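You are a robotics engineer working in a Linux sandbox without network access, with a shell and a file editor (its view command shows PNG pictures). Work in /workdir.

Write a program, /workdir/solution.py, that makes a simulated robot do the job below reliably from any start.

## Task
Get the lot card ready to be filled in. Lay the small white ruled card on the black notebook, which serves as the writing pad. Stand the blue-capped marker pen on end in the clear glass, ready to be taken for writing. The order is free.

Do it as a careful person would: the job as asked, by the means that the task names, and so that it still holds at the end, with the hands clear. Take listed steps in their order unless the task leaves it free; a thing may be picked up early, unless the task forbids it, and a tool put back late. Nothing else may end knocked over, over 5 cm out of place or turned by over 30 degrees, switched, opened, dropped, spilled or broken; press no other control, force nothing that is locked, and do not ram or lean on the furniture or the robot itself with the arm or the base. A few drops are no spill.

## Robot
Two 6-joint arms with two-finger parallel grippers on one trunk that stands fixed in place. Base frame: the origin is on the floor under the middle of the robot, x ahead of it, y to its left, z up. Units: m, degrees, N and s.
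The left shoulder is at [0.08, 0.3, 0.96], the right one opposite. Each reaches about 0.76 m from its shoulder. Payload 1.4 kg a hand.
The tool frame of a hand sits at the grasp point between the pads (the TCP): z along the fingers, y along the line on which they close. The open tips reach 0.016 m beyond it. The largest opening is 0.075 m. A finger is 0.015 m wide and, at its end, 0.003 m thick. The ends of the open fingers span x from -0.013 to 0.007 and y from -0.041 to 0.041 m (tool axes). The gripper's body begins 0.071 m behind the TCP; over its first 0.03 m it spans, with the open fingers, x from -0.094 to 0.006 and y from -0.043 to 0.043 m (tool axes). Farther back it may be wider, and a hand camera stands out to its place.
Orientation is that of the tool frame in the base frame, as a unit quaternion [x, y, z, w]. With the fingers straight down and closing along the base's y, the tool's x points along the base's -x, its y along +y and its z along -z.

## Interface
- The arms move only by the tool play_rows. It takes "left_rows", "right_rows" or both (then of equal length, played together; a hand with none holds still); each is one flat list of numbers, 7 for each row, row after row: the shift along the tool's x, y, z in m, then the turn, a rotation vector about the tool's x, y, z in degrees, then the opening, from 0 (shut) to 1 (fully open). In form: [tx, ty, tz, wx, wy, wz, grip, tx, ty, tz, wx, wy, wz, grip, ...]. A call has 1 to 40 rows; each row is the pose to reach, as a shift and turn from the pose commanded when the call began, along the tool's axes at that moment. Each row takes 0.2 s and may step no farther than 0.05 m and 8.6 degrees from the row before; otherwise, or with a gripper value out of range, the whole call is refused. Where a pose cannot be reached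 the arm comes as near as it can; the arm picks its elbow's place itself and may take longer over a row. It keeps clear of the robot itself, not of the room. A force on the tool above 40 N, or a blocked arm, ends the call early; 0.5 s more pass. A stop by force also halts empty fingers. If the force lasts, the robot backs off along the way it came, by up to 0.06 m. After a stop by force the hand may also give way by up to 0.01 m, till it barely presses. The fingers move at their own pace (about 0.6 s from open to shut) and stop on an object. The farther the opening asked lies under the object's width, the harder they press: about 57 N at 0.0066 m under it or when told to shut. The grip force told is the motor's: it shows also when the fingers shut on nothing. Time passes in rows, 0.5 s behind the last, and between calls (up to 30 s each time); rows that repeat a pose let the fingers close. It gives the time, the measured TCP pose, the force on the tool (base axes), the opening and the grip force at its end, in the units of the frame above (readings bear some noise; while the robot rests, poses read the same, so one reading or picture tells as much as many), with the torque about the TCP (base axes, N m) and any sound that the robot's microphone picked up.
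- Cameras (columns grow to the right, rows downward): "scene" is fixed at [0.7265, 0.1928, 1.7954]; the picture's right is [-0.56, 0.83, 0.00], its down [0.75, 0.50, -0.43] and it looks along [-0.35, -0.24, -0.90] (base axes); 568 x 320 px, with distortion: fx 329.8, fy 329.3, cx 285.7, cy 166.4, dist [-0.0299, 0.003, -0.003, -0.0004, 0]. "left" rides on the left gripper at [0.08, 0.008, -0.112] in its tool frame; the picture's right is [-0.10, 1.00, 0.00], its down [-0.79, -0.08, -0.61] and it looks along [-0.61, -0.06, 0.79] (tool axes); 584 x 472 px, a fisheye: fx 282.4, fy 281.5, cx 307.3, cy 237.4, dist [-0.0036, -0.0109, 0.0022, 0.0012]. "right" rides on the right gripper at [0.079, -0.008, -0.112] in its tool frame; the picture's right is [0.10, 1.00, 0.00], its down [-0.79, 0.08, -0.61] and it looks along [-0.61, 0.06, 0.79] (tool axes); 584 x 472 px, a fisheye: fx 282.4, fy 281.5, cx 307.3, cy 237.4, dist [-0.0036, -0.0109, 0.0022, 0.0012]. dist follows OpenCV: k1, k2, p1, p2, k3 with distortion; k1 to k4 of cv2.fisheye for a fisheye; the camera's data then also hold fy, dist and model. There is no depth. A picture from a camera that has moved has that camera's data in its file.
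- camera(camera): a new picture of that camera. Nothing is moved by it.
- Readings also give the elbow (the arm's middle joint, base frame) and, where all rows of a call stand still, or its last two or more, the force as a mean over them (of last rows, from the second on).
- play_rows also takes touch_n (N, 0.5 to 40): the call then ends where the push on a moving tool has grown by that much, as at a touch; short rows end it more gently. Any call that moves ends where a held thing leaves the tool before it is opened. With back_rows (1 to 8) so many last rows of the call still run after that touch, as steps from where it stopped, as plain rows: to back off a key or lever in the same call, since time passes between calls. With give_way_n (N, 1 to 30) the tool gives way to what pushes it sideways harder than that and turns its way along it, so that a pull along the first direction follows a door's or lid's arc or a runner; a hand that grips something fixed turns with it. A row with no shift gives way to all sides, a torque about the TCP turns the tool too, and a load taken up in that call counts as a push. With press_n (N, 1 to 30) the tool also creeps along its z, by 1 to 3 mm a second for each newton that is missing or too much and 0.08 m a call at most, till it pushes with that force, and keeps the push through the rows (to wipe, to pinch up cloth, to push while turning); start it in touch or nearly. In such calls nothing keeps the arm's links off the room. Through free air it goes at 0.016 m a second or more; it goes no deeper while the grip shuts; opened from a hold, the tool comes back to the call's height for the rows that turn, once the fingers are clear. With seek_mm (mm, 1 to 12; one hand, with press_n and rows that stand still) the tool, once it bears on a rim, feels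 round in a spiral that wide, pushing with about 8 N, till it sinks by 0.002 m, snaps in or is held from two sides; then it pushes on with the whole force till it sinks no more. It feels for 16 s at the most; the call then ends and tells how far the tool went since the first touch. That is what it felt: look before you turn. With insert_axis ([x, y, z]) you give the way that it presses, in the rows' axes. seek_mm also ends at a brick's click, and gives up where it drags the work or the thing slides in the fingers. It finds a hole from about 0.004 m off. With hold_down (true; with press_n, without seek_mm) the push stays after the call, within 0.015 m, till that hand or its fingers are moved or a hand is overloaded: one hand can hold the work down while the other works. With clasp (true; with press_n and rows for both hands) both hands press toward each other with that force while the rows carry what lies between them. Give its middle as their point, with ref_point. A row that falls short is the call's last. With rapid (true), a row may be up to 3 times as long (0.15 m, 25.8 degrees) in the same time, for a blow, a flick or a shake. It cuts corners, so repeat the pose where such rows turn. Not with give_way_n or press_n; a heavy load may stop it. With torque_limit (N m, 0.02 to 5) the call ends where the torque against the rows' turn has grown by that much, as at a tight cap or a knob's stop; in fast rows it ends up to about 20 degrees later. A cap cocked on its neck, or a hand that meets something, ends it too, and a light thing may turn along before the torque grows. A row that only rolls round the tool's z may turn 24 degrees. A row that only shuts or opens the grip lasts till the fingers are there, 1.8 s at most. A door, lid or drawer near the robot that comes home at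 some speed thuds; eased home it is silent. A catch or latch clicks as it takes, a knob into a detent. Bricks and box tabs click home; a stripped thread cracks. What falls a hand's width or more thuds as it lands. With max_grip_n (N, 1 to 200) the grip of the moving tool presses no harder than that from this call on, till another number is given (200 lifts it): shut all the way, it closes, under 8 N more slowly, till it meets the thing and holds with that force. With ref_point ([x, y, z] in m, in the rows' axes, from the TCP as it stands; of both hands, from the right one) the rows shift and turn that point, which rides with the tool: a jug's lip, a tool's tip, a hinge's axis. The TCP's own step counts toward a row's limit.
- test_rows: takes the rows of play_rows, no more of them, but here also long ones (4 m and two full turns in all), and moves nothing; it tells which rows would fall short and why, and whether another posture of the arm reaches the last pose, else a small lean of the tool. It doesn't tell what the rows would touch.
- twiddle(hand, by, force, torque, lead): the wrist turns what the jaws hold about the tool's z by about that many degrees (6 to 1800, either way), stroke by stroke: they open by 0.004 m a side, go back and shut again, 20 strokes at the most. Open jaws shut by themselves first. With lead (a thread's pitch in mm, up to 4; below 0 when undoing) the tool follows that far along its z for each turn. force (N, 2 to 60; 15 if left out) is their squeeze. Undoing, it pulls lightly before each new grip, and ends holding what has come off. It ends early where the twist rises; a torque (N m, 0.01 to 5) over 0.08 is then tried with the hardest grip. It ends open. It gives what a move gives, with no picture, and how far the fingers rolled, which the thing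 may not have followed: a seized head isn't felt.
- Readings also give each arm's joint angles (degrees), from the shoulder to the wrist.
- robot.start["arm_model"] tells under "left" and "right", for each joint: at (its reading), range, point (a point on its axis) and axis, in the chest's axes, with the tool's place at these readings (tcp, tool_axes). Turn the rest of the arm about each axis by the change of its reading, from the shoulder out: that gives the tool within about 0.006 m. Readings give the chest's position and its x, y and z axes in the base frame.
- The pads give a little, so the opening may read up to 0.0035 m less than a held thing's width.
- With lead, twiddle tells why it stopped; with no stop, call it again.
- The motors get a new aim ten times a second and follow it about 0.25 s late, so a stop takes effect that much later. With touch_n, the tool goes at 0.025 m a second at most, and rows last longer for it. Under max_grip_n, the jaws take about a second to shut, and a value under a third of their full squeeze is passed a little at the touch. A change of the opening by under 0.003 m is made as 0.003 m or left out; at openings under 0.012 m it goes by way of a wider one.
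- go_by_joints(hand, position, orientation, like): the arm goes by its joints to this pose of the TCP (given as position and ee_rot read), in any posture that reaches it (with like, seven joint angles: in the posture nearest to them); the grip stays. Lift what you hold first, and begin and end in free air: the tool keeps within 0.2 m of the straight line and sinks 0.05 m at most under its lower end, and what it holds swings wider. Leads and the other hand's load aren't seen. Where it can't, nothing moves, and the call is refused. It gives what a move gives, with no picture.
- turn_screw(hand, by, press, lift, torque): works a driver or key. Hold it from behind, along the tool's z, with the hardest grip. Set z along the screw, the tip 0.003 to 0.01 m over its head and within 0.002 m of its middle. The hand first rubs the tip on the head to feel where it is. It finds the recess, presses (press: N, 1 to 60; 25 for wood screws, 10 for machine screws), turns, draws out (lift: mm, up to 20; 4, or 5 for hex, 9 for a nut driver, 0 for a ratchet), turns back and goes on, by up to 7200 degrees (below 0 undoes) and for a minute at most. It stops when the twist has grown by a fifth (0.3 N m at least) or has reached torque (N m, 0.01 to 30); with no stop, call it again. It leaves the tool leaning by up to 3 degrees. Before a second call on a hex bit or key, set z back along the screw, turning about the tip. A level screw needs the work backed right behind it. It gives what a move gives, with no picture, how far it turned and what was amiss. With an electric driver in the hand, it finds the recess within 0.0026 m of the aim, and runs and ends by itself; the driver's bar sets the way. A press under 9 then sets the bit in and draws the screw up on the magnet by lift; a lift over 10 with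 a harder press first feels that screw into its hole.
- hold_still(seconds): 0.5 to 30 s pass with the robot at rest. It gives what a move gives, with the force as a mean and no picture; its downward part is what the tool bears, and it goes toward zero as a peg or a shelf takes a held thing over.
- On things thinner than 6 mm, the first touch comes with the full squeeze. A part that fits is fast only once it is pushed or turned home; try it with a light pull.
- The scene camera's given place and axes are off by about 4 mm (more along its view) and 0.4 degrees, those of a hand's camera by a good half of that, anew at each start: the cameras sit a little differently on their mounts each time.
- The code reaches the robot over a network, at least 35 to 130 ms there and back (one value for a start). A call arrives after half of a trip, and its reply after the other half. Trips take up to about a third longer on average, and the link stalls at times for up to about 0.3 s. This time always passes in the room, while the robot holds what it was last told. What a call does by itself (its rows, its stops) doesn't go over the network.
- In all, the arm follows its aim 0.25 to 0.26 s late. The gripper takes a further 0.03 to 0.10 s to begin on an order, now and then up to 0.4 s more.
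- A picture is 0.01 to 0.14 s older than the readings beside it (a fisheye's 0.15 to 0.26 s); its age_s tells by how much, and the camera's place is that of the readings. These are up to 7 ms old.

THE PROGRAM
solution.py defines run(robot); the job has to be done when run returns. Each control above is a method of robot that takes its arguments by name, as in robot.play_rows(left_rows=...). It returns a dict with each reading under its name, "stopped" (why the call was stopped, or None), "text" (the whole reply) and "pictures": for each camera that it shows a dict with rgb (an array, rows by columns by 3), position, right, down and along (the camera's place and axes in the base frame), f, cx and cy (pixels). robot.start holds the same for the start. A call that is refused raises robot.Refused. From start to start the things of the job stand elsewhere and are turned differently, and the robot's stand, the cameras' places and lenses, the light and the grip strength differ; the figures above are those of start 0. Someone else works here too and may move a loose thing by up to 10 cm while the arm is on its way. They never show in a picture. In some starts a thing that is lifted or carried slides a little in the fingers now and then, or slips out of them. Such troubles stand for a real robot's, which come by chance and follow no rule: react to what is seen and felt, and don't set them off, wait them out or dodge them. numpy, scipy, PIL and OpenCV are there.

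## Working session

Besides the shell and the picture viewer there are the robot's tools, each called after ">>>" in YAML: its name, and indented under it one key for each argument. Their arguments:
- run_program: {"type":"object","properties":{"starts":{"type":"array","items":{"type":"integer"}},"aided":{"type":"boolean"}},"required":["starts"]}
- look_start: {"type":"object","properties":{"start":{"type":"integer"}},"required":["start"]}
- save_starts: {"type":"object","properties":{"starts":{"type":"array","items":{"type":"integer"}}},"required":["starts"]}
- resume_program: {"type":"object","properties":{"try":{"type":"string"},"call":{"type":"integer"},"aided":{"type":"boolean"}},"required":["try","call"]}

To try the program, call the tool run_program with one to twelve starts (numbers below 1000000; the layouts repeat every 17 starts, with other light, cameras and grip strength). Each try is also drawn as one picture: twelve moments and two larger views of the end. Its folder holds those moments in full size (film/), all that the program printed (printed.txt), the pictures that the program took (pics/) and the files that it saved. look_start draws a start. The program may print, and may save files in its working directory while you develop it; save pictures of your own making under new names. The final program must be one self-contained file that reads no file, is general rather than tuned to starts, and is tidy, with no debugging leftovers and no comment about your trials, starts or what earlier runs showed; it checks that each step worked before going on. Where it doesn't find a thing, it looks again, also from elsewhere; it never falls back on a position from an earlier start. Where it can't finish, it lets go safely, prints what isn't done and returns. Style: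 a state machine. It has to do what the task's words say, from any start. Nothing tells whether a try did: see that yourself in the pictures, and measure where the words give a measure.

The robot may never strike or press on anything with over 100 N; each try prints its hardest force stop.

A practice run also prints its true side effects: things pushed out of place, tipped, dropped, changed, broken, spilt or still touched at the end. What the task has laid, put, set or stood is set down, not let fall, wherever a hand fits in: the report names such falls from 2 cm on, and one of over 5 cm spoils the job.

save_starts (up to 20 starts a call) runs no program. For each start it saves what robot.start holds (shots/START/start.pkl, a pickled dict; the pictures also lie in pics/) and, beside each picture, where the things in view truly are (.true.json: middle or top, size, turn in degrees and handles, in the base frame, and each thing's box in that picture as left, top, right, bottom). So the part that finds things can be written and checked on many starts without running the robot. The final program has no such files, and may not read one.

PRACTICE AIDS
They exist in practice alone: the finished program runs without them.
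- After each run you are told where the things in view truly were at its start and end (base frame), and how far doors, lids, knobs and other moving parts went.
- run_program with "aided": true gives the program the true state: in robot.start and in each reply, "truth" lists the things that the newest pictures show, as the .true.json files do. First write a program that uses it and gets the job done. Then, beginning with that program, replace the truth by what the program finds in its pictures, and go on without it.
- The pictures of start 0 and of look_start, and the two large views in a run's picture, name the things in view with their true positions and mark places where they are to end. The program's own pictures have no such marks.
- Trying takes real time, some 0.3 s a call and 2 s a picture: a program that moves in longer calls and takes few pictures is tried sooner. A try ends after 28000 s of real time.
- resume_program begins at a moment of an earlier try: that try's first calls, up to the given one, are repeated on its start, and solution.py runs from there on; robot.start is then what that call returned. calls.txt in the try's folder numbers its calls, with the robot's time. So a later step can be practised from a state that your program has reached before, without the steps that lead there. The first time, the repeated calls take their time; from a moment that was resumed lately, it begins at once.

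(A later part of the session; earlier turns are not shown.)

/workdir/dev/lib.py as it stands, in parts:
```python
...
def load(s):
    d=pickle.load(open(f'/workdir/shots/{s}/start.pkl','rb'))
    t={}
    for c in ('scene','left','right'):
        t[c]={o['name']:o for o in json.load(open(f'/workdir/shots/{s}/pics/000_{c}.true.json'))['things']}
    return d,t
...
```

```bash
cd /workdir && cat src/30_hand.py dev/trace.py dev/e3.py dev/lib.py
```

```text
# ---------------------------------------------------------------- moving a hand

class Hand:
    """One arm. Joint angles and poses are true ones: the readings plus the calibrated offsets."""

    FRICTION = np.radians([0.22, 0.6, 0.45, 0.3, 0.3, 0.25])    # by which each joint trails its aim
    PARKED = np.radians([-55, 12, 98, 52, 90, 0])
    BODY = np.array([[x, y, z, 0.004] for x in (-0.09, -0.044, 0.002) for y in (-0.041, 0, 0.041)
                     for z in (-0.075, -0.097)]
                    + [[-0.044, 0, -0.13, 0.035], [*CAMERA_PLACE, 0.022], [0.03, 0, -0.12, 0.015]])

    def __init__(self, robot, side):
        self.robot, self.side = robot, side
        self.kin = Kinematics(robot.start, side)
        self.offset = np.zeros(6)
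        self.load = np.zeros((0, 4))    # spheres that stand for what is held, in the tool frame
        self.take_readings(robot.start)
        self.command = self.reading.copy()
        self.opening = min(self.width, MAX_OPENING)

    def take_readings(self, reply):
        self.reading = np.radians(reply[f"{self.side}_joint angles"])[Kinematics.JOINTS]
        self.width = reply[f"{self.side}_grip_width"]
        self.force = np.array(reply[f"{self.side}_ft_force"])

    @property
    def q(self):
        return self.reading + self.offset

    @property
    def pose(self):
        return self.kin.pose(self.q)

    def radial(self, p):
        return heading_of(p - self.kin.base)

    def clearance(self, q, bench, opening=None):
        """Least gap between the hand and the bench; with an opening, fingers and load count too."""
        _, knuckle, wrist, p, frame = self.kin.chain(q)
        spheres = self.BODY
        if opening is not None:
            fingers = [[x, s * (opening / 2 + y), z, r] for s in (1, -1) for x, y, z, r in
                       ((-0.003, 0, 0.008, 0.008), (-0.012, 0.003, -0.025, 0.012), (-0.02, 0.01, -0.058, 0.014))]
            spheres = np.vstack([spheres, fingers, self.load])
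        points = p[..., None, :] + spheres[:, :3] @ np.swapaxes(frame, -1, -2)
        gap = (bench.distance(points) - spheres[:, 3]).min(-1)
        return np.nan_to_num(np.minimum(gap, bench.distance(np.stack([knuckle, wrist])).min(0) - 0.045), nan=-1.0)

    def strain(self, q):
        """Cost of postures near a joint limit or with the arm nearly straight."""
        margin = np.minimum(self.kin.margin(q), np.degrees(np.nan_to_num(q[..., 2])) - 22)
        return np.where(margin > 4, (np.maximum(22 - margin, 0) / 12) ** 2, np.inf)

    def play(self, path, opening=None, lead=True, **options):
        """Run through joint postures, one row each. Returns why the call was stopped, or None."""
        path = np.asarray(path) - self.offset
        if lead:
            path = path + self.leads(path)
        openings = np.broadcast_to(self.opening if opening is None else opening, len(path))
        path, openings = self.split_long_steps(path, openings)
        for first in range(0, len(path), 40):
            part, grips = path[first:first + 40], openings[first:first + 40]
            (p0, frame0), (p, frame) = self.kin.pose(self.command), self.kin.pose(part)
            turns = Rotation.from_matrix(frame0.T @ frame).as_rotvec(degrees=True)
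            rows = np.c_[(p - p0) @ frame0, turns, np.clip(grips / MAX_OPENING, 0, 1)]
            reply = self.robot.play_rows(**{f"{self.side}_rows": rows.ravel().tolist()}, **options)
            self.take_readings(reply)
            self.command, self.opening = part[-1], float(grips[-1])
            TRACE(self, reply)
            if reply["stopped"] or "short" in reply["text"]:
                self.command = self.reading.copy()
                return reply["stopped"] or "the arm fell short"
        return None

    def leads(self, path):
        """How far the aim must lie ahead of each posture to make up for the joints' friction."""
        steps = np.diff(np.vstack([self.reading, path]), axis=0)
        lead = np.clip(self.command - self.reading, -self.FRICTION, self.FRICTION)
        leads = []
        for step in steps:
            lead = np.clip(lead + 4 * step, -self.FRICTION, self.FRICTION)
            leads.append(lead)
        return np.array(leads)

    def split_long_steps(self, path, openings):
        starts = np.vstack([self.command, path[:-1]])
        (p0, frame0), (p, frame) = self.kin.pose(starts), self.kin.pose(path)
        turns = Rotation.from_matrix(np.swapaxes(frame0, 1, 2) @ frame).magnitude()
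        counts = np.maximum(np.linalg.norm(p - p0, axis=1) / 0.046, turns / np.radians(8)).astype(int) + 1
        parts = [np.linspace(a, b, n + 1)[1:] for a, b, n in zip(starts, path, counts)]
        return np.vstack(parts), np.repeat(openings, counts)

    def move(self, path, opening=None, **options):
        stopped = self.play(path, opening, **options)
        if stopped:
            raise StepFailed(f"{self.side} hand: {stopped}")

    def paced(self, path, step):
        """Resample a fine path into rows of at most this length that begin and end gently."""
        p, frame = self.kin.pose(path)
        turns = Rotation.from_matrix(np.swapaxes(frame[:-1], 1, 2) @ frame[1:]).magnitude()
        lengths = np.maximum(np.linalg.norm(np.diff(p, axis=0), axis=1) / step, turns / np.radians(7))
        way = np.r_[0, np.cumsum(lengths + 1e-9)]
        count = int(way[-1]) + 2
        pace = np.minimum(np.minimum(np.arange(1, count + 1), np.arange(count, 0, -1)), 2)
        marks = np.cumsum(pace) / pace.sum() * way[-1]
        return np.stack([np.interp(marks, way, joint) for joint in path.T], 1)

    def straight(self, p, frame=None, step=0.02, start=None):
        """Rows that take the TCP on a straight line to a pose."""
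        p0, frame0 = self.pose if start is None else start
        t = np.linspace(0, 1, 25)[:, None]
        swing = Rotation.from_matrix((frame0 if frame is None else frame) @ frame0.T).as_rotvec()
        path = self.kin.joints(p0 + t * (p - p0), Rotation.from_rotvec(t * swing).as_matrix() @ frame0)
        if (self.kin.margin(path - self.offset)[1:] < 1).any():
            raise StepFailed(f"{self.side} hand: a straight move leaves the arm's reach")
        return self.paced(path, step)

    def travel(self, goal, bench, opening=None, step=0.04, gap=0.035):
        """Go to a posture by the joints, arching over whatever is in the way."""
        t = np.linspace(0, 1, 61)[:, None]
        wide = max(self.opening, opening or 0)
        ends = self.clearance(np.array([self.q, goal]), bench, wide)
        needed = np.minimum(gap, np.minimum(ends[0] + 0.1 * t[:, 0], ends[1] + 0.1 * (1 - t[:, 0])) - 0.004)
        for lift in np.radians([0, 4, 8, 12, 17, 23, 30, 40]):
            ramp = min(0.25, lift)
            across = np.clip((t - ramp / 2) / (1 - ramp), 0, 1)
            path = self.q + across * (goal - self.q)
            path[:, 1:2] -= lift * np.sin(np.pi / 2 * np.minimum(np.minimum(t, 1 - t) / 0.25, 1))
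            if (self.clearance(path, bench, wide) >= needed).all():
                return self.move(self.paced(path, step), opening)
        raise StepFailed(f"{self.side} hand: no clear way")

    def settle(self, goal, tolerance=0.002, tries=4):
        """Nudge each joint through its friction until the TCP is where the posture puts it."""
        for _ in range(tries):
            if np.linalg.norm(self.pose[0] - self.kin.pose(goal)[0]) < tolerance:
                return
            error, lag = goal - self.q, self.command - self.reading
            way = np.sign(error)
            lag = np.where(np.abs(error) > np.radians(0.07), way * np.clip(way * lag, 0.7 * self.FRICTION, 2.5 * self.FRICTION), lag)
            self.move([goal + lag], lead=False)

    def grip(self, opening, rows=1, **options):
        return self.play([self.command + self.offset] * rows, opening, lead=False, **options)

    def park(self, bench):
        goal = self.PARKED + self.offset
        if np.abs(goal - self.q).max() > np.radians(3):
            self.travel(goal, bench)

    def viewpoint(self, target, bench, tilt=0.6, roll=0.0, swing=0.0, distance=0.24):
        """The posture nearest to the wished one from which the camera has a point in clear view."""
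        d_swing, d_tilt, d_roll, d_far = grid(degrees(-30, 30, 10), degrees(-20, 30, 10), degrees(-30, 30, 15),
                                              [0, 0.03, 0.06, 0.1, 0.15])
        frame = aim(self.radial(target) + swing + d_swing, tilt + d_tilt, roll + d_roll)
        p = target - (frame @ CLEAR_VIEW) * (distance + d_far)[:, None] - frame @ CAMERA_PLACE
        q = self.kin.joints(p, frame)
        cost = self.strain(q) + 6 * (d_swing ** 2 + d_tilt ** 2 + d_roll ** 2) + 15 * d_far
        cost[self.clearance(q, bench, MAX_OPENING) < 0.035] = np.inf
        if not np.isfinite(cost.min()):
            raise StepFailed(f"{self.side} hand: no place to look from")
        return q[cost.argmin()]
import pickle
np.set_printoptions(precision=4,suppress=True,linewidth=200)
LOG=[]
WATCH=[]
VERBOSE=[False]
def truth(r): return {o['name']:o for o in r.get('truth',[])}
LAST={}
def TRACE(h,r):
    LAST.update(truth(r))
    if VERBOSE[0]:
        p,R=h.pose; pc,_=h.kin.pose(h.command+h.offset)
        print('  ',h.side[0],r['time'],'p',p,'lag',((pc-p)*1000).round(1),'F',h.force,'w',h.width,[(LAST[n]['centre'],LAST[n]['yaw'],LAST[n]['tilt']) for n in WATCH if n in LAST])
    for l in r['text'].split('\n'):
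        if not l.startswith(('time:','left_','right_','chest ','left joints allow','right joints allow')): print('   >>',r['time'],l)
def dump():
    for r in LOG:
        for p in r['pictures'].values(): p.pop('rgb',None)
    pickle.dump(LOG,open('log.pkl','wb'))
def run(robot):
    H={s:Hand(robot,s) for s in ('left','right')}
    LOG.append(robot.start); T=truth(robot.start)
    def th(n,dz=0): return Thing(np.array(T[n]['centre'])+[0,0,dz],np.radians(T[n]['yaw']))
    def bench():
        b=th('notebook'); b.heading+=np.pi/2
        return Bench(.782,(.44,0),th('lot card'),b,th('marker pen'),th('tumbler',.046))
    def shot(c):
        r=robot.camera(camera=c); T.update(truth(r)); LOG.append(dict(r,cam=c,q=None if c=='scene' else H[c].reading.copy(),all=dict(T)))
    for h in H.values(): h.park(bench())
    shot('scene')
    for s,sg in (('left',1),('right',-1)):
        h=H[s]
        for tilt,roll,swing,dist in ((35,0,0,.26),(55,-70*sg,25*sg,.22),(25,-30*sg,-20*sg,.22),(45,60*sg,0,.22)):
            q=h.viewpoint(bench().card.middle,bench(),*np.radians([tilt,roll,swing]),dist)
            h.travel(q,bench()); shot(s); print(s,np.degrees(q).round(),h.pose[0])
        if s=='right':
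            q=h.viewpoint(bench().marker.middle,bench(),.5,0,0,.22); h.travel(q,bench()); shot(s)
            q=h.viewpoint(bench().glass.middle,bench(),.5,0,0,.22); h.travel(q,bench()); shot(s)
        h.park(bench())
    shot('scene')
    dump()
import numpy as np, cv2, json, pickle
from scipy.spatial.transform import Rotation as Rot
class Cam:
    def __init__(s,p):
        s.rgb=p.get('rgb'); s.p=np.array(p['position'],float)
        R=np.array([p['right'],p['down'],p['along']],float).T
        u,_,vt=np.linalg.svd(R); s.R=u@vt
        s.fx=p['f']; s.fy=p.get('fy',p['f']); s.cx=p['cx']; s.cy=p['cy']; s.d=np.array(p['dist'],float); s.fish=p['model']=='fisheye'
    def proj(s,P):
        q=(np.asarray(P,float)-s.p)@s.R
        x,y,z=q[...,0],q[...,1],q[...,2]
        if s.fish:
            r=np.hypot(x,y)+1e-12; t=np.arctan2(r,z); t2=t*t
            td=t*(1+t2*(s.d[0]+t2*(s.d[1]+t2*(s.d[2]+t2*s.d[3]))))
            a,b=x*td/r,y*td/r
        else:
            x,y=x/z,y/z; r2=x*x+y*y; k=1+r2*(s.d[0]+r2*(s.d[1]+r2*s.d[4]))
            a=x*k+2*s.d[2]*x*y+s.d[3]*(r2+2*x*x); b=y*k+s.d[2]*(r2+2*y*y)+2*s.d[3]*x*y
        return np.stack([s.fx*a+s.cx,s.fy*b+s.cy],-1)
    def ortho(s,z,x0,x1,y0,y1,res):
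        xs=np.arange(x1,x0,-res); ys=np.arange(y1,y0,-res)
        X,Y=np.meshgrid(xs,ys,indexing='ij')
        uv=s.proj(np.stack([X,Y,np.full_like(X,z)],-1)).astype(np.float32)
        return cv2.remap(s.rgb,uv[...,0],uv[...,1],cv2.INTER_CUBIC)
def load(s):
    d=pickle.load(open(f'/workdir/shots/{s}/start.pkl','rb'))
    t={}
    for c in ('scene','left','right'):
        t[c]={o['name']:o for o in json.load(open(f'/workdir/shots/{s}/pics/000_{c}.true.json'))['things']}
    return d,t
def loadpic(path):
    p=json.load(open(path[:-4]+'.json')); p['rgb']=cv2.imread(path)[:,:,::-1].copy(); return p
def corners(o,top=True):
    c=np.array(o['centre']); sx,sy,sz=o['size']; a=np.radians(o['yaw'])
    u=np.array([np.cos(a),np.sin(a),0]); v=np.array([-np.sin(a),np.cos(a),0])
    return np.array([c+i*sx/2*u+j*sy/2*v+[0,0,(sz/2 if top else -sz/2)] for i,j in ((1,1),(1,-1),(-1,-1),(-1,1))])
def drawtruth(cam,things,im,k=1):
    def pl(P,col):
        P=np.concatenate([np.linspace(P[i],P[(i+1)%len(P)],6) for i in range(len(P))])
        cv2.polylines(im,[((cam.proj(P)+.5)*k*16-8).astype(np.int32)],True,col,1,cv2.LINE_AA,4)
    for n in ('lot card','notebook','marker pen'):
        if n in things: pl(corners(things[n]),(0,255,0))
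    if 'tumbler' in things:
        c=np.array(things['tumbler']['centre']); a=np.linspace(0,2*np.pi,24,endpoint=False)
        pl(c+np.stack([.039*np.cos(a),.039*np.sin(a),0*a+.046],1),(0,255,0))
```

```bash
cd /workdir && cat dev/fitpose.py dev/ba.py dev/feas.py; ls runs/009_start0/pics; cat shots/0/pics/000_scene.true.json | head -c 3000
```

```text
import sys; sys.path.insert(0,'/workdir/dev')
from lib import *; from kin import *
from scipy.optimize import least_squares
from scipy.ndimage import map_coordinates, gaussian_filter1d
import copy
np.set_printoptions(precision=2,suppress=True,linewidth=200)
def redness(rgb):
    f=cv2.GaussianBlur(rgb.astype(np.float32),(0,0),.7)+6
    return np.log(f[...,0]/f[...,1])
def white(rgb): return cv2.GaussianBlur(rgb.astype(np.float32),(0,0),.7)[...,1]
def moved(cam,x):
    c=copy.copy(cam); c.p=cam.p+x[:3]; c.R=Rot.from_rotvec(x[3:]).as_matrix()@cam.R; return c
def model(T,edge,campos):
    P=[];N=[];K=[]
    for n,kind,m in (('lot card',0,10),('notebook',1,12)):
        top=corners(T[n]); bot=corners(T[n],False); c=top.mean(0)
        for i in range(4):
            a,b=top[i],top[(i+1)%4]; o=(a+b)/2-c; o/=np.linalg.norm(o)
            if n=='notebook':
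                if i==2: continue
                if o@(campos-a)>0: a,b=bot[i],bot[(i+1)%4]
            for t in np.linspace(.1,.9,m): P.append(a+(b-a)*t); N.append(np.cross([0,0,1],o)); K.append((kind,*o))
    for y in np.arange(-.6,.6,.02): P.append([edge,y,.782]); N.append([0,1,0]); K.append((2,-1,0,0))
    K=np.array(K); return np.array(P),np.array(N,float),K[:,0].astype(int),K[:,1:]
def search(cam,feat,P,Tn,kind,O,W):
    u=cam.proj(P); t=cam.proj(P+Tn*.001)-u; t/=np.linalg.norm(t,axis=1)[:,None]; n=np.stack([-t[:,1],t[:,0]],1)
    n*=np.sign(((cam.proj(P+O*.001)-u)*n).sum(1))[:,None]
    s=np.arange(-W-3,W+3.01,.5); U=u[:,None]+n[:,None]*s[None,:,None]
    ok=(U[...,0].min(1)>2)&(U[...,0].max(1)<581)&(U[...,1].min(1)>2)&(U[...,1].max(1)<469)&(np.hypot(U[...,0]-cam.cx,U[...,1]-cam.cy).max(1)<295)
    ok&=~((U[...,1].max(1)>185)&(np.abs(u[:,0]-305)<190))
    pr=[map_coordinates(f,[U[...,1],U[...,0]],order=1) for f in feat]
    g=np.where((kind==0)[:,None],-gaussian_filter1d(pr[0],2,axis=1,order=1)/100,np.where(kind==1,1,-1)[:,None]*gaussian_filter1d(pr[1],2,axis=1,order=1)/.5)
    g[:,:6]=0; g[:,-6:]=0; k=g.argmax(1); k=np.clip(k,1,len(s)-2); r=np.arange(len(k)); a,b,c=g[r,k-1],g[r,k],g[r,k+1]
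    off=s[k]+.25*(a-c)/np.minimum(a-2*b+c,-1e-9); ok&=(b>.04)&(k>6)&(k<len(s)-7)
    return ok,u+n*off[:,None],n
def fit(cam,T,edge):
    feat=[white(cam.rgb),redness(cam.rgb)]; x=np.zeros(6)
    P,Tn,kind,O=model(T,edge,cam.p)
    for W in (22,12,5,3):
        ok,m,n=search(moved(cam,x),feat,P,Tn,kind,O,W)
        f=lambda x: np.r_[((moved(cam,x).proj(P[ok])-m[ok])*n[ok]).sum(1),x[:3]/.03,x[3:]/.15]
        r=least_squares(f,x,loss='soft_l1',f_scale=max(.5,W/8),x_scale=.01); x=r.x
    return x,(P[ok],m[ok],n[ok],kind[ok]),np.median(np.abs(r.fun))
if __name__=='__main__':
    run,st,edge=sys.argv[1],int(sys.argv[2]),float(sys.argv[3])
    L=pickle.load(open(run+'/log.pkl','rb')); out=[]
    for r in L[1:]:
        if r['cam']=='scene': continue
        T={o['name']:o for o in L[0]['truth']}; T.update({o['name']:o for o in r['truth']})
        cam=Cam(r['pictures'][r['cam']]); x,obs,res=fit(cam,T,edge)
        p=np.array(r['state'][r['cam']+'_position']); R=Rot.from_quat(r['state'][r['cam']+'_ee_rot']).as_matrix()
        dt=cam.p+x[:3]+Rot.from_rotvec(x[3:]).apply(p-cam.p)-p
        print(r['cam'],np.array(r['state'][r['cam']+'_joint angles'])[J].round(0),'tcp',dt*1000,'rot',np.degrees(x[3:]),'tool',np.degrees(R.T@x[3:]),np.bincount(obs[3],minlength=3),'%.2f'%res)
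        out.append((r['cam'],r['state'],r['pictures'][r['cam']],obs,x))
    pickle.dump((L[0],out),open(run+'/obs.pkl','wb'))
import sys; sys.path.insert(0,'/workdir/dev')
from fitpose import *
start,obs=pickle.load(open(sys.argv[1]+'/obs.pkl','rb'))
T={o['name']:o for o in start['truth']}
arms={s:Arm(start,s) for s in ('left','right')}
use=[o for o in obs if (o[3][3]==0).sum()>20][:int(sys.argv[2])]
c0=np.array(T['lot card']['centre']); n0=np.array(T['notebook']['centre'])
def tool(st,side): return np.array(st[side+'_position']),Rot.from_quat(st[side+'_ee_rot']).as_matrix(),np.radians(np.array(st[side+'_joint angles'])[J])
def run(mode):
    npic=len(use)
    def unpack(x): return x[:12].reshape(2,6),x[12:24].reshape(2,6),x[24:38],x[38:].reshape(-1,6)
    def res(x,rep=False):
        dq,he,s,pp=unpack(x); out=[]
        for i,(side,st,pic,(P,m,n,kind),_) in enumerate(use):
            a=int(side=='right'); p,R,q=tool(st,side); cam=Cam(pic)
            d=dq[a]+(pp[i] if len(pp) else 0)
            p0,R0=arms[side].fk(q); p1,R1=arms[side].fk(q+d); dR=R1@R0.T
            cam.p=p+(p1-p0)+dR@(cam.p-p+R@he[a,:3]); cam.R=dR@R@Rot.from_rotvec(he[a,3:]).as_matrix()@R.T@cam.R
            Q=P.copy()
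            for k,c,v in ((0,c0,s[0:3]),(1,n0,s[3:6])):
                w=kind==k; Q[w]=(P[w]-c)*(1+(s[8+k] if k else 0))@rodr([0,0,1],v[2]).T+c+[v[0],v[1],0]
            Q[kind==2,0]+=s[6]+s[7]*Q[kind==2,1]; Q[:,2]+=s[10]
            e=((cam.proj(Q)-m)*n).sum(1)+s[11:14][kind]
            if rep: print(side,np.degrees(q).round(0),'rms %.2f'%np.sqrt(np.mean(np.clip(e,-3,3)**2)),'tcp',(p1-p0)*1000,'rot',Rot.from_matrix(dR).as_rotvec(degrees=True),np.degrees(pp[i]) if len(pp) else '')
            out.append(e/.5)
        return np.concatenate(out+[dq.ravel()/.04,(he/[.002,.002,.002,.004,.004,.004]).ravel(),s/[.0005,.0005,.005,.001,.001,.01,.01,.002,.01,.01,.0005,1,1,1],pp.ravel()/.003])
    r=least_squares(res,np.zeros(38+(6*npic if mode else 0)),loss='soft_l1',x_scale='jac',max_nfev=25)
    dq,he,s,pp=unpack(r.x); res(r.x,True); print('dq',np.degrees(dq)); print('he',he[:,:3]*1000,np.degrees(he[:,3:])); print('s',s*1000)
run(0); run(1)
import sys; sys.path.insert(0,'/workdir/dev')
from lib import *
exec(open('/workdir/src/10_geometry.py').read())
np.set_printoptions(precision=2,suppress=True,linewidth=200)
L=pickle.load(open('runs/004_start0/log.pkl','rb'))
K={s:Kinematics(L[0],s) for s in ('left','right')}
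print(K['left'].reach,K['left'].link,K['left'].upper*1000,K['left'].fore*1000)
w=[]
for r in L[2:]:
    if r['cam']=='scene': continue
    s=r['cam']; st=r['state']; q=np.radians(st[s+'_joint angles'])[Kinematics.JOINTS]; p,R=K[s].pose(q)
    pm=np.array(st[s+'_position']); Rm=Rot.from_quat(st[s+'_ee_rot']).as_matrix()
    w.append(np.r_[(p-pm)*1000,Rot.from_matrix(R@Rm.T).as_rotvec(degrees=True),np.degrees(K[s].joints(p,R)-q)])
print(np.abs(w).max(0))
k=K['right']
BODY=np.array([[x,y,z,0] for x in (-.094,.006) for y in (-.05,.05) for z in (-.065,-.101)]+[[.08,0,-.112,.025],[-.044,0,-.166,.04],[-.044,0,-.13,.035]])
def clear(p,R): return ((p[:,None]+np.einsum('nij,kj->nki',R,BODY[:,:3]))[...,2]-BODY[:,3]).min(1)-.782
als=degrees(40,130,10)
print('place: best margin by alpha',np.degrees(als))
for s in range(17):
    d,t=load(s); g=np.array(t['scene']['tumbler']['centre']); m=t['scene']['marker pen']
    o=[];okp={}
    for sg in (1,-1):
        row=[]
        for al in als:
            h,lean,ld=grid(degrees(-180,175,5),np.radians([0,7,14]),degrees(0,315,45))
            R=aim(h,al) if sg>0 else aim(h,al,np.pi)
            R=rot(2,ld)@rot(1,lean)@rot(2,-ld)@R
            dn=R@np.array([sg*np.sin(al),0,np.cos(al)]); p=np.r_[g[:2],.795]-dn*.115
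            mg=np.minimum(k.margin(k.joints(p,R)),k.margin(k.joints(p-dn*.1,R))); mg[clear(p,R)<.015]=-180
            okp[sg,al]=mg.max(); row.append('%3d'%mg.max() if mg.max()>0 else '  .')
        o.append(' '.join(row))
    res=[]
    for end in (0,np.pi):
        best=None
        for sg in (1,-1):
            for al in als:
                if okp[sg,al]<6: continue
                be=degrees(-35,35,5); yaw=np.radians(m['yaw'])+end
                R=rot(2,yaw)@rot(0,be)@aim(0,np.pi/2-al,np.pi if sg>0 else 0)
                p=np.array(m['centre'])-along(yaw)*.045-R[:,:,2]*.005
                mg=np.minimum(k.margin(k.joints(p,R)),k.margin(k.joints(p+[0,0,.04],R))); mg[clear(p,R)<.008]=-180
                for b,x in zip(be,mg):
                    if x>5 and (best is None or abs(b)<best[0]): best=(abs(b),sg,round(np.degrees(al)),round(np.degrees(b)))
        res.append(best and best[1:])
    print(s,'r %.2f'%np.hypot(*(g-k.base)[:2]),' | '.join(o),'  marker r %.2f'%np.hypot(*(m['centre']-k.base)[:2]),res)
000_left.json
000_left.png
000_right.json
000_right.png
000_scene.json
000_scene.png
004_scene.json
004_scene.png
006_left.json
006_left.png
009_left.json
009_left.png
011_left.json
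011_left.png
014_left.json
014_left.png
018_right.json
018_right.png
021_right.json
021_right.png
023_right.json
023_right.png
026_right.json
026_right.png
028_right.json
028_right.png
031_right.json
031_right.png
033_scene.json
033_scene.png
{"time_s": 0.0, "things": [{"name": "lot card", "centre": [0.613, 0.03, 0.783], "size": [0.127, 0.076, 0.002], "yaw": -113.0, "tilt": 0, "foot_top_z": [0.782, 0.784], "box": [243, 230, 286, 279]}, {"name": "notebook", "centre": [0.554, 0.275, 0.788], "size": [0.155, 0.21, 0.013], "yaw": -164.0, "tilt": 0, "foot_top_z": [0.782, 0.795], "box": [303, 247, 385, 322]}, {"name": "marker pen", "centre": [0.516, -0.134, 0.791], "size": [0.135, 0.02, 0.018], "yaw": -109.0, "tilt": 0, "foot_top_z": [0.782, 0.8], "box": [226, 182, 254, 217]}, {"name": "tumbler", "centre": [0.481, -0.27, 0.828], "size": [0.08, 0.078, 0.092], "yaw": 128.0, "tilt": 0, "foot_top_z": [0.782, 0.874], "box": [196, 149, 225, 180]}, {"name": "paper offcut", "centre": [0.752, 0.273, 0.785], "size": [0.052, 0.025, 0.007], "yaw": -90.0, "tilt": 2, "foot_top_z": [0.781, 0.789]}, {"name": "paper offcut", "centre": [0.763, 0.218, 0.787], "size": [0.048, 0.047, 0.01], "yaw": -89.0, "tilt": 3, "foot_top_z": [0.78, 0.794], "box": [284, 325, 296, 334]}, {"name": "paper offcut", "centre": [0.773, 0.28, 0.787], "size": [0.057, 0.046, 0.009], "yaw": -90.0, "tilt": 9, "foot_top_z": [0.778, 0.796]}, {"name": "paper offcut", "centre": [0.77, 0.316, 0.809], "size": [0.061, 0.162, 0.019], "yaw": -99.0, "tilt": 66, "foot_top_z": [0.776, 0.843]}, {"name": "paper offcut", "centre": [0.766, 0.329, 0.784], "size": [0.075, 0.049, 0.007], "yaw": -90.0, "tilt": 6, "foot_top_z": [0.776, 0.792]}, {"name": "long paper trimming", "centre": [0.786, 0.26, 0.792], "corners": [[0.86, 0.21, 0.785], [0.729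, 0.325, 0.789], [0.718, 0.316, 0.79], [0.855, 0.202, 0.786]], "top_z": 0.796, "own_corners": [[0.718, 0.316, 0.79], [0.75, 0.27, 0.796], [0.86, 0.21, 0.785], [0.729, 0.325, 0.789]], "lies_open": 1.0}, {"name": "paper offcut", "centre": [0.784, 0.274, 0.789], "size": [0.065, 0.093, 0.008], "yaw": -89.0, "tilt": 9, "foot_top_z": [0.777, 0.802]}, {"name": "kitchen scale tare button", "centre": [0.494, 0.685, 0.801], "handles": [[0.494, 0.685, 0.803]], "moves": "slides", "axis": [0.0, 0.0, -1.0], "now": -0.0, "shut_open": [0.0, 0.002]}, {"name": "paper offcut", "centre": [0.801, 0.237, 0.787], "size": [0.07, 0.073, 0.006], "yaw": -90.0, "tilt": 6, "foot_top_z": [0.779, 0.795]}]}
```

```bash
cd /workdir && cat > dev/sheet.py <<'E'
import sys,glob,cv2,numpy as np
def sheet(files,out,cols=4,w=480):
    ims=[]
    for f in files:
        im=cv2.imread(f); h=int(w*472/584)
        s=min(w/im.shape[1],h/im.shape[0]); im=cv2.resize(im,None,fx=s,fy=s,interpolation=cv2.INTER_AREA)
        c=np.zeros((h,w,3),np.uint8); c[:im.shape[0],:im.shape[1]]=im
        cv2.putText(c,f.split('/')[-1][:-4],(3,h-6),0,.5,(0,255,255),1); ims.append(c)
    while len(ims)%cols: ims.append(np.zeros_like(ims[0]))
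    cv2.imwrite(out,np.vstack([np.hstack(ims[i:i+cols]) for i in range(0,len(ims),cols)]))
if __name__=='__main__':
    sheet(sys.argv[4:],sys.argv[1],int(sys.argv[2]),int(sys.argv[3]))
E
python dev/sheet.py v/a.png 4 480 $(ls runs/009_start0/pics/*.png | grep -v 000_)
```

```text
(no output)
```

View /workdir/v/a.png

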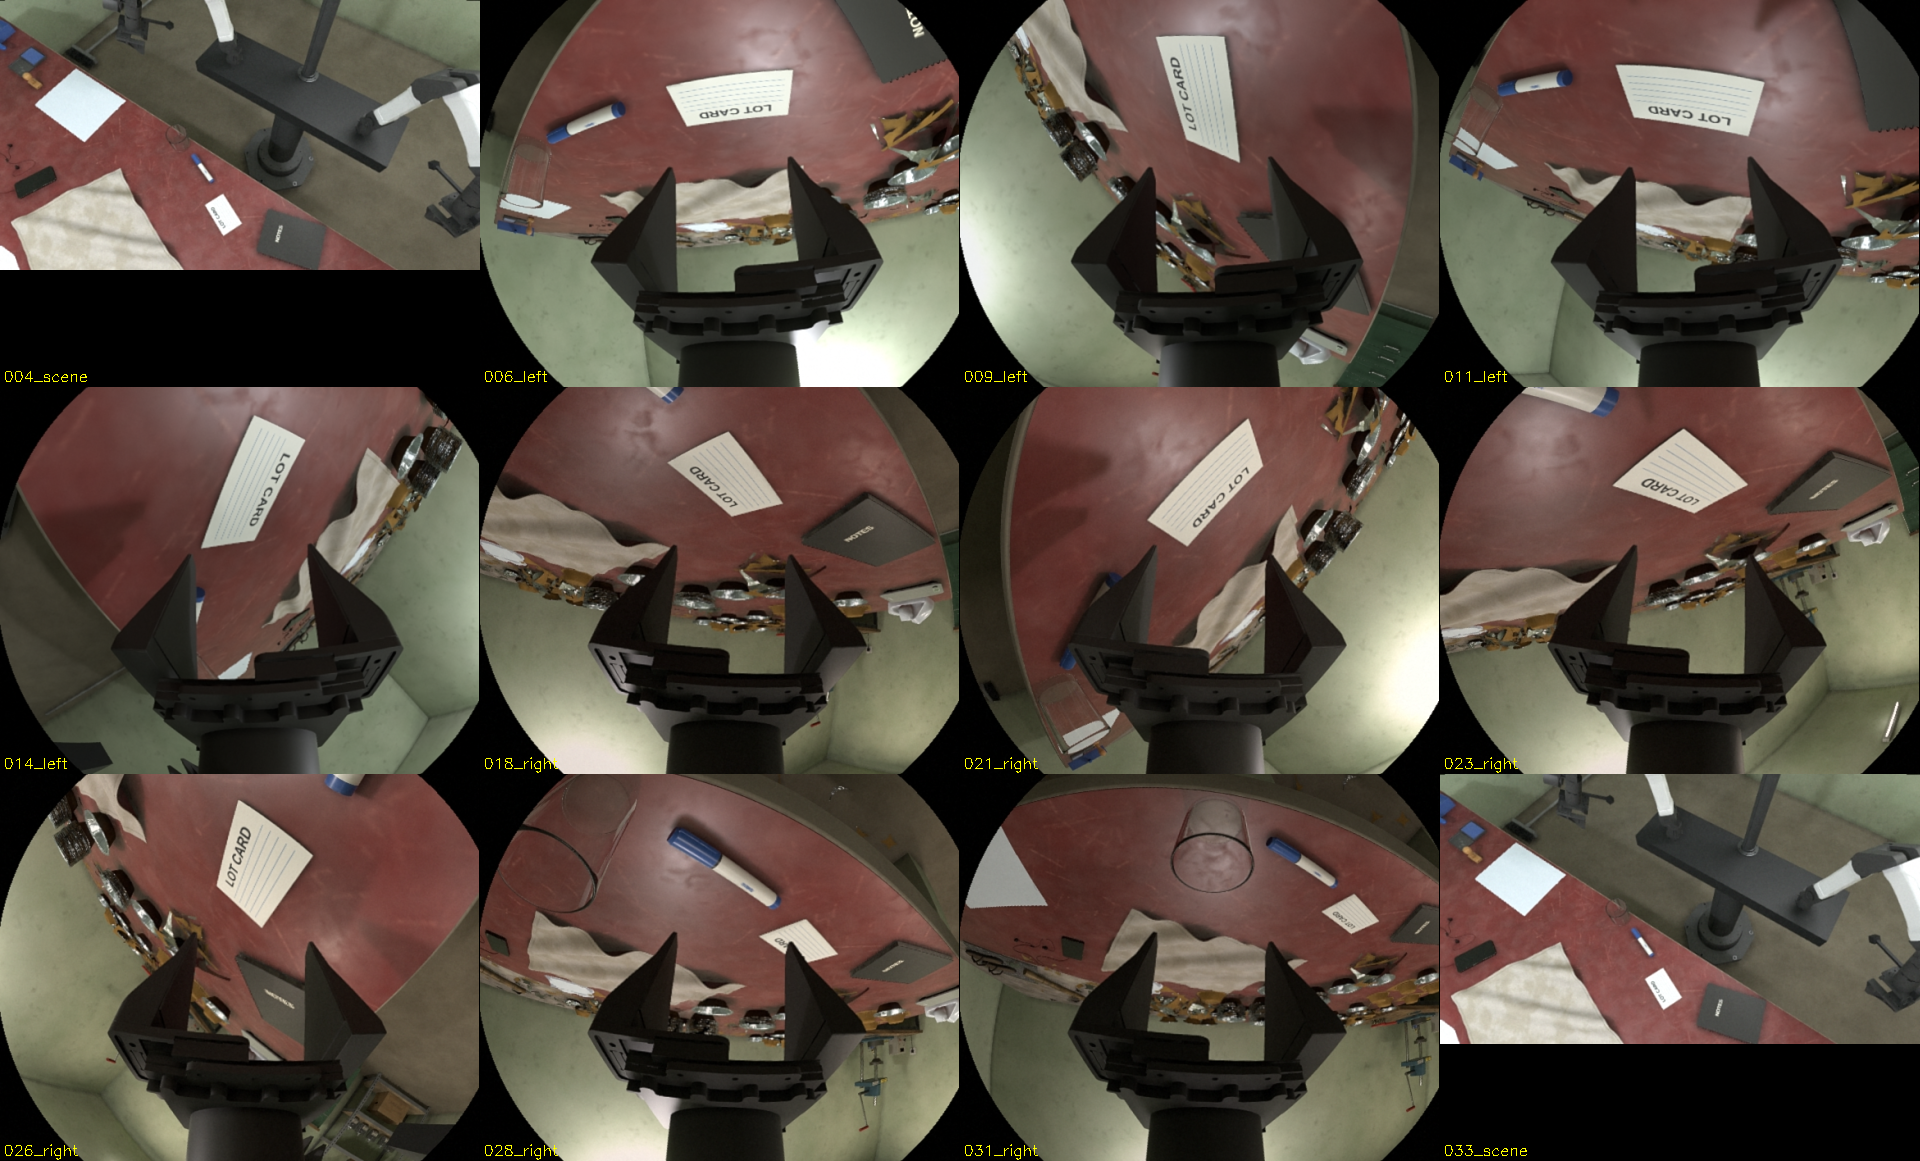

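```bash
cd /workdir && cat > dev/data.py <<'E'
import sys,glob,pickle,os
sys.path.insert(0,'/workdir/dev')
from lib import *
def runs(): return ['runs/008_start20']+sorted(glob.glob('runs/009_start*'),key=lambda s:int(s.split('start')[1]))
def loadrun(d):
    L=pickle.load(open(d+'/log.pkl','rb'))
    files=[f for f in sorted(glob.glob(d+'/pics/*.png')) if '/000_' not in f]
    for c in L[0]['pictures']: L[0]['pictures'][c]['rgb']=cv2.imread(f'{d}/pics/000_{c}.png')[:,:,::-1].copy()
    for r,f in zip(L[1:],files):
        assert r['cam'] in f; r['pictures'][r['cam']]['rgb']=cv2.imread(f)[:,:,::-1].copy(); r['file']=f
    return L
E
python - <<'E'
import sys; sys.path.insert(0,'dev')
from data import *; from sheet import sheet
A=[loadrun(d) for d in runs()]
ims=[L[1]['pictures']['scene']['rgb'][:,:,::-1] for L in A][:12]
cv2.imwrite('v/a.png',np.vstack([np.hstack(ims[i:i+3]) for i in range(0,12,3)]))
ims=[L[11]['pictures']['right']['rgb'][:260,:,::-1] for L in A][:12]
cv2.imwrite('v/b.png',np.vstack([np.hstack(ims[i:i+3]) for i in range(0,12,3)]))
print(A[0][1]['pictures']['scene'].keys(),A[0][2]['pictures']['left'].keys())
E
```

```text
dict_keys(['position', 'right', 'down', 'along', 'f', 'cx', 'cy', 'fy', 'dist', 'model', 'age_s', 'rgb']) dict_keys(['position', 'right', 'down', 'along', 'f', 'cx', 'cy', 'fy', 'dist', 'model', 'age_s', 'rgb'])
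```

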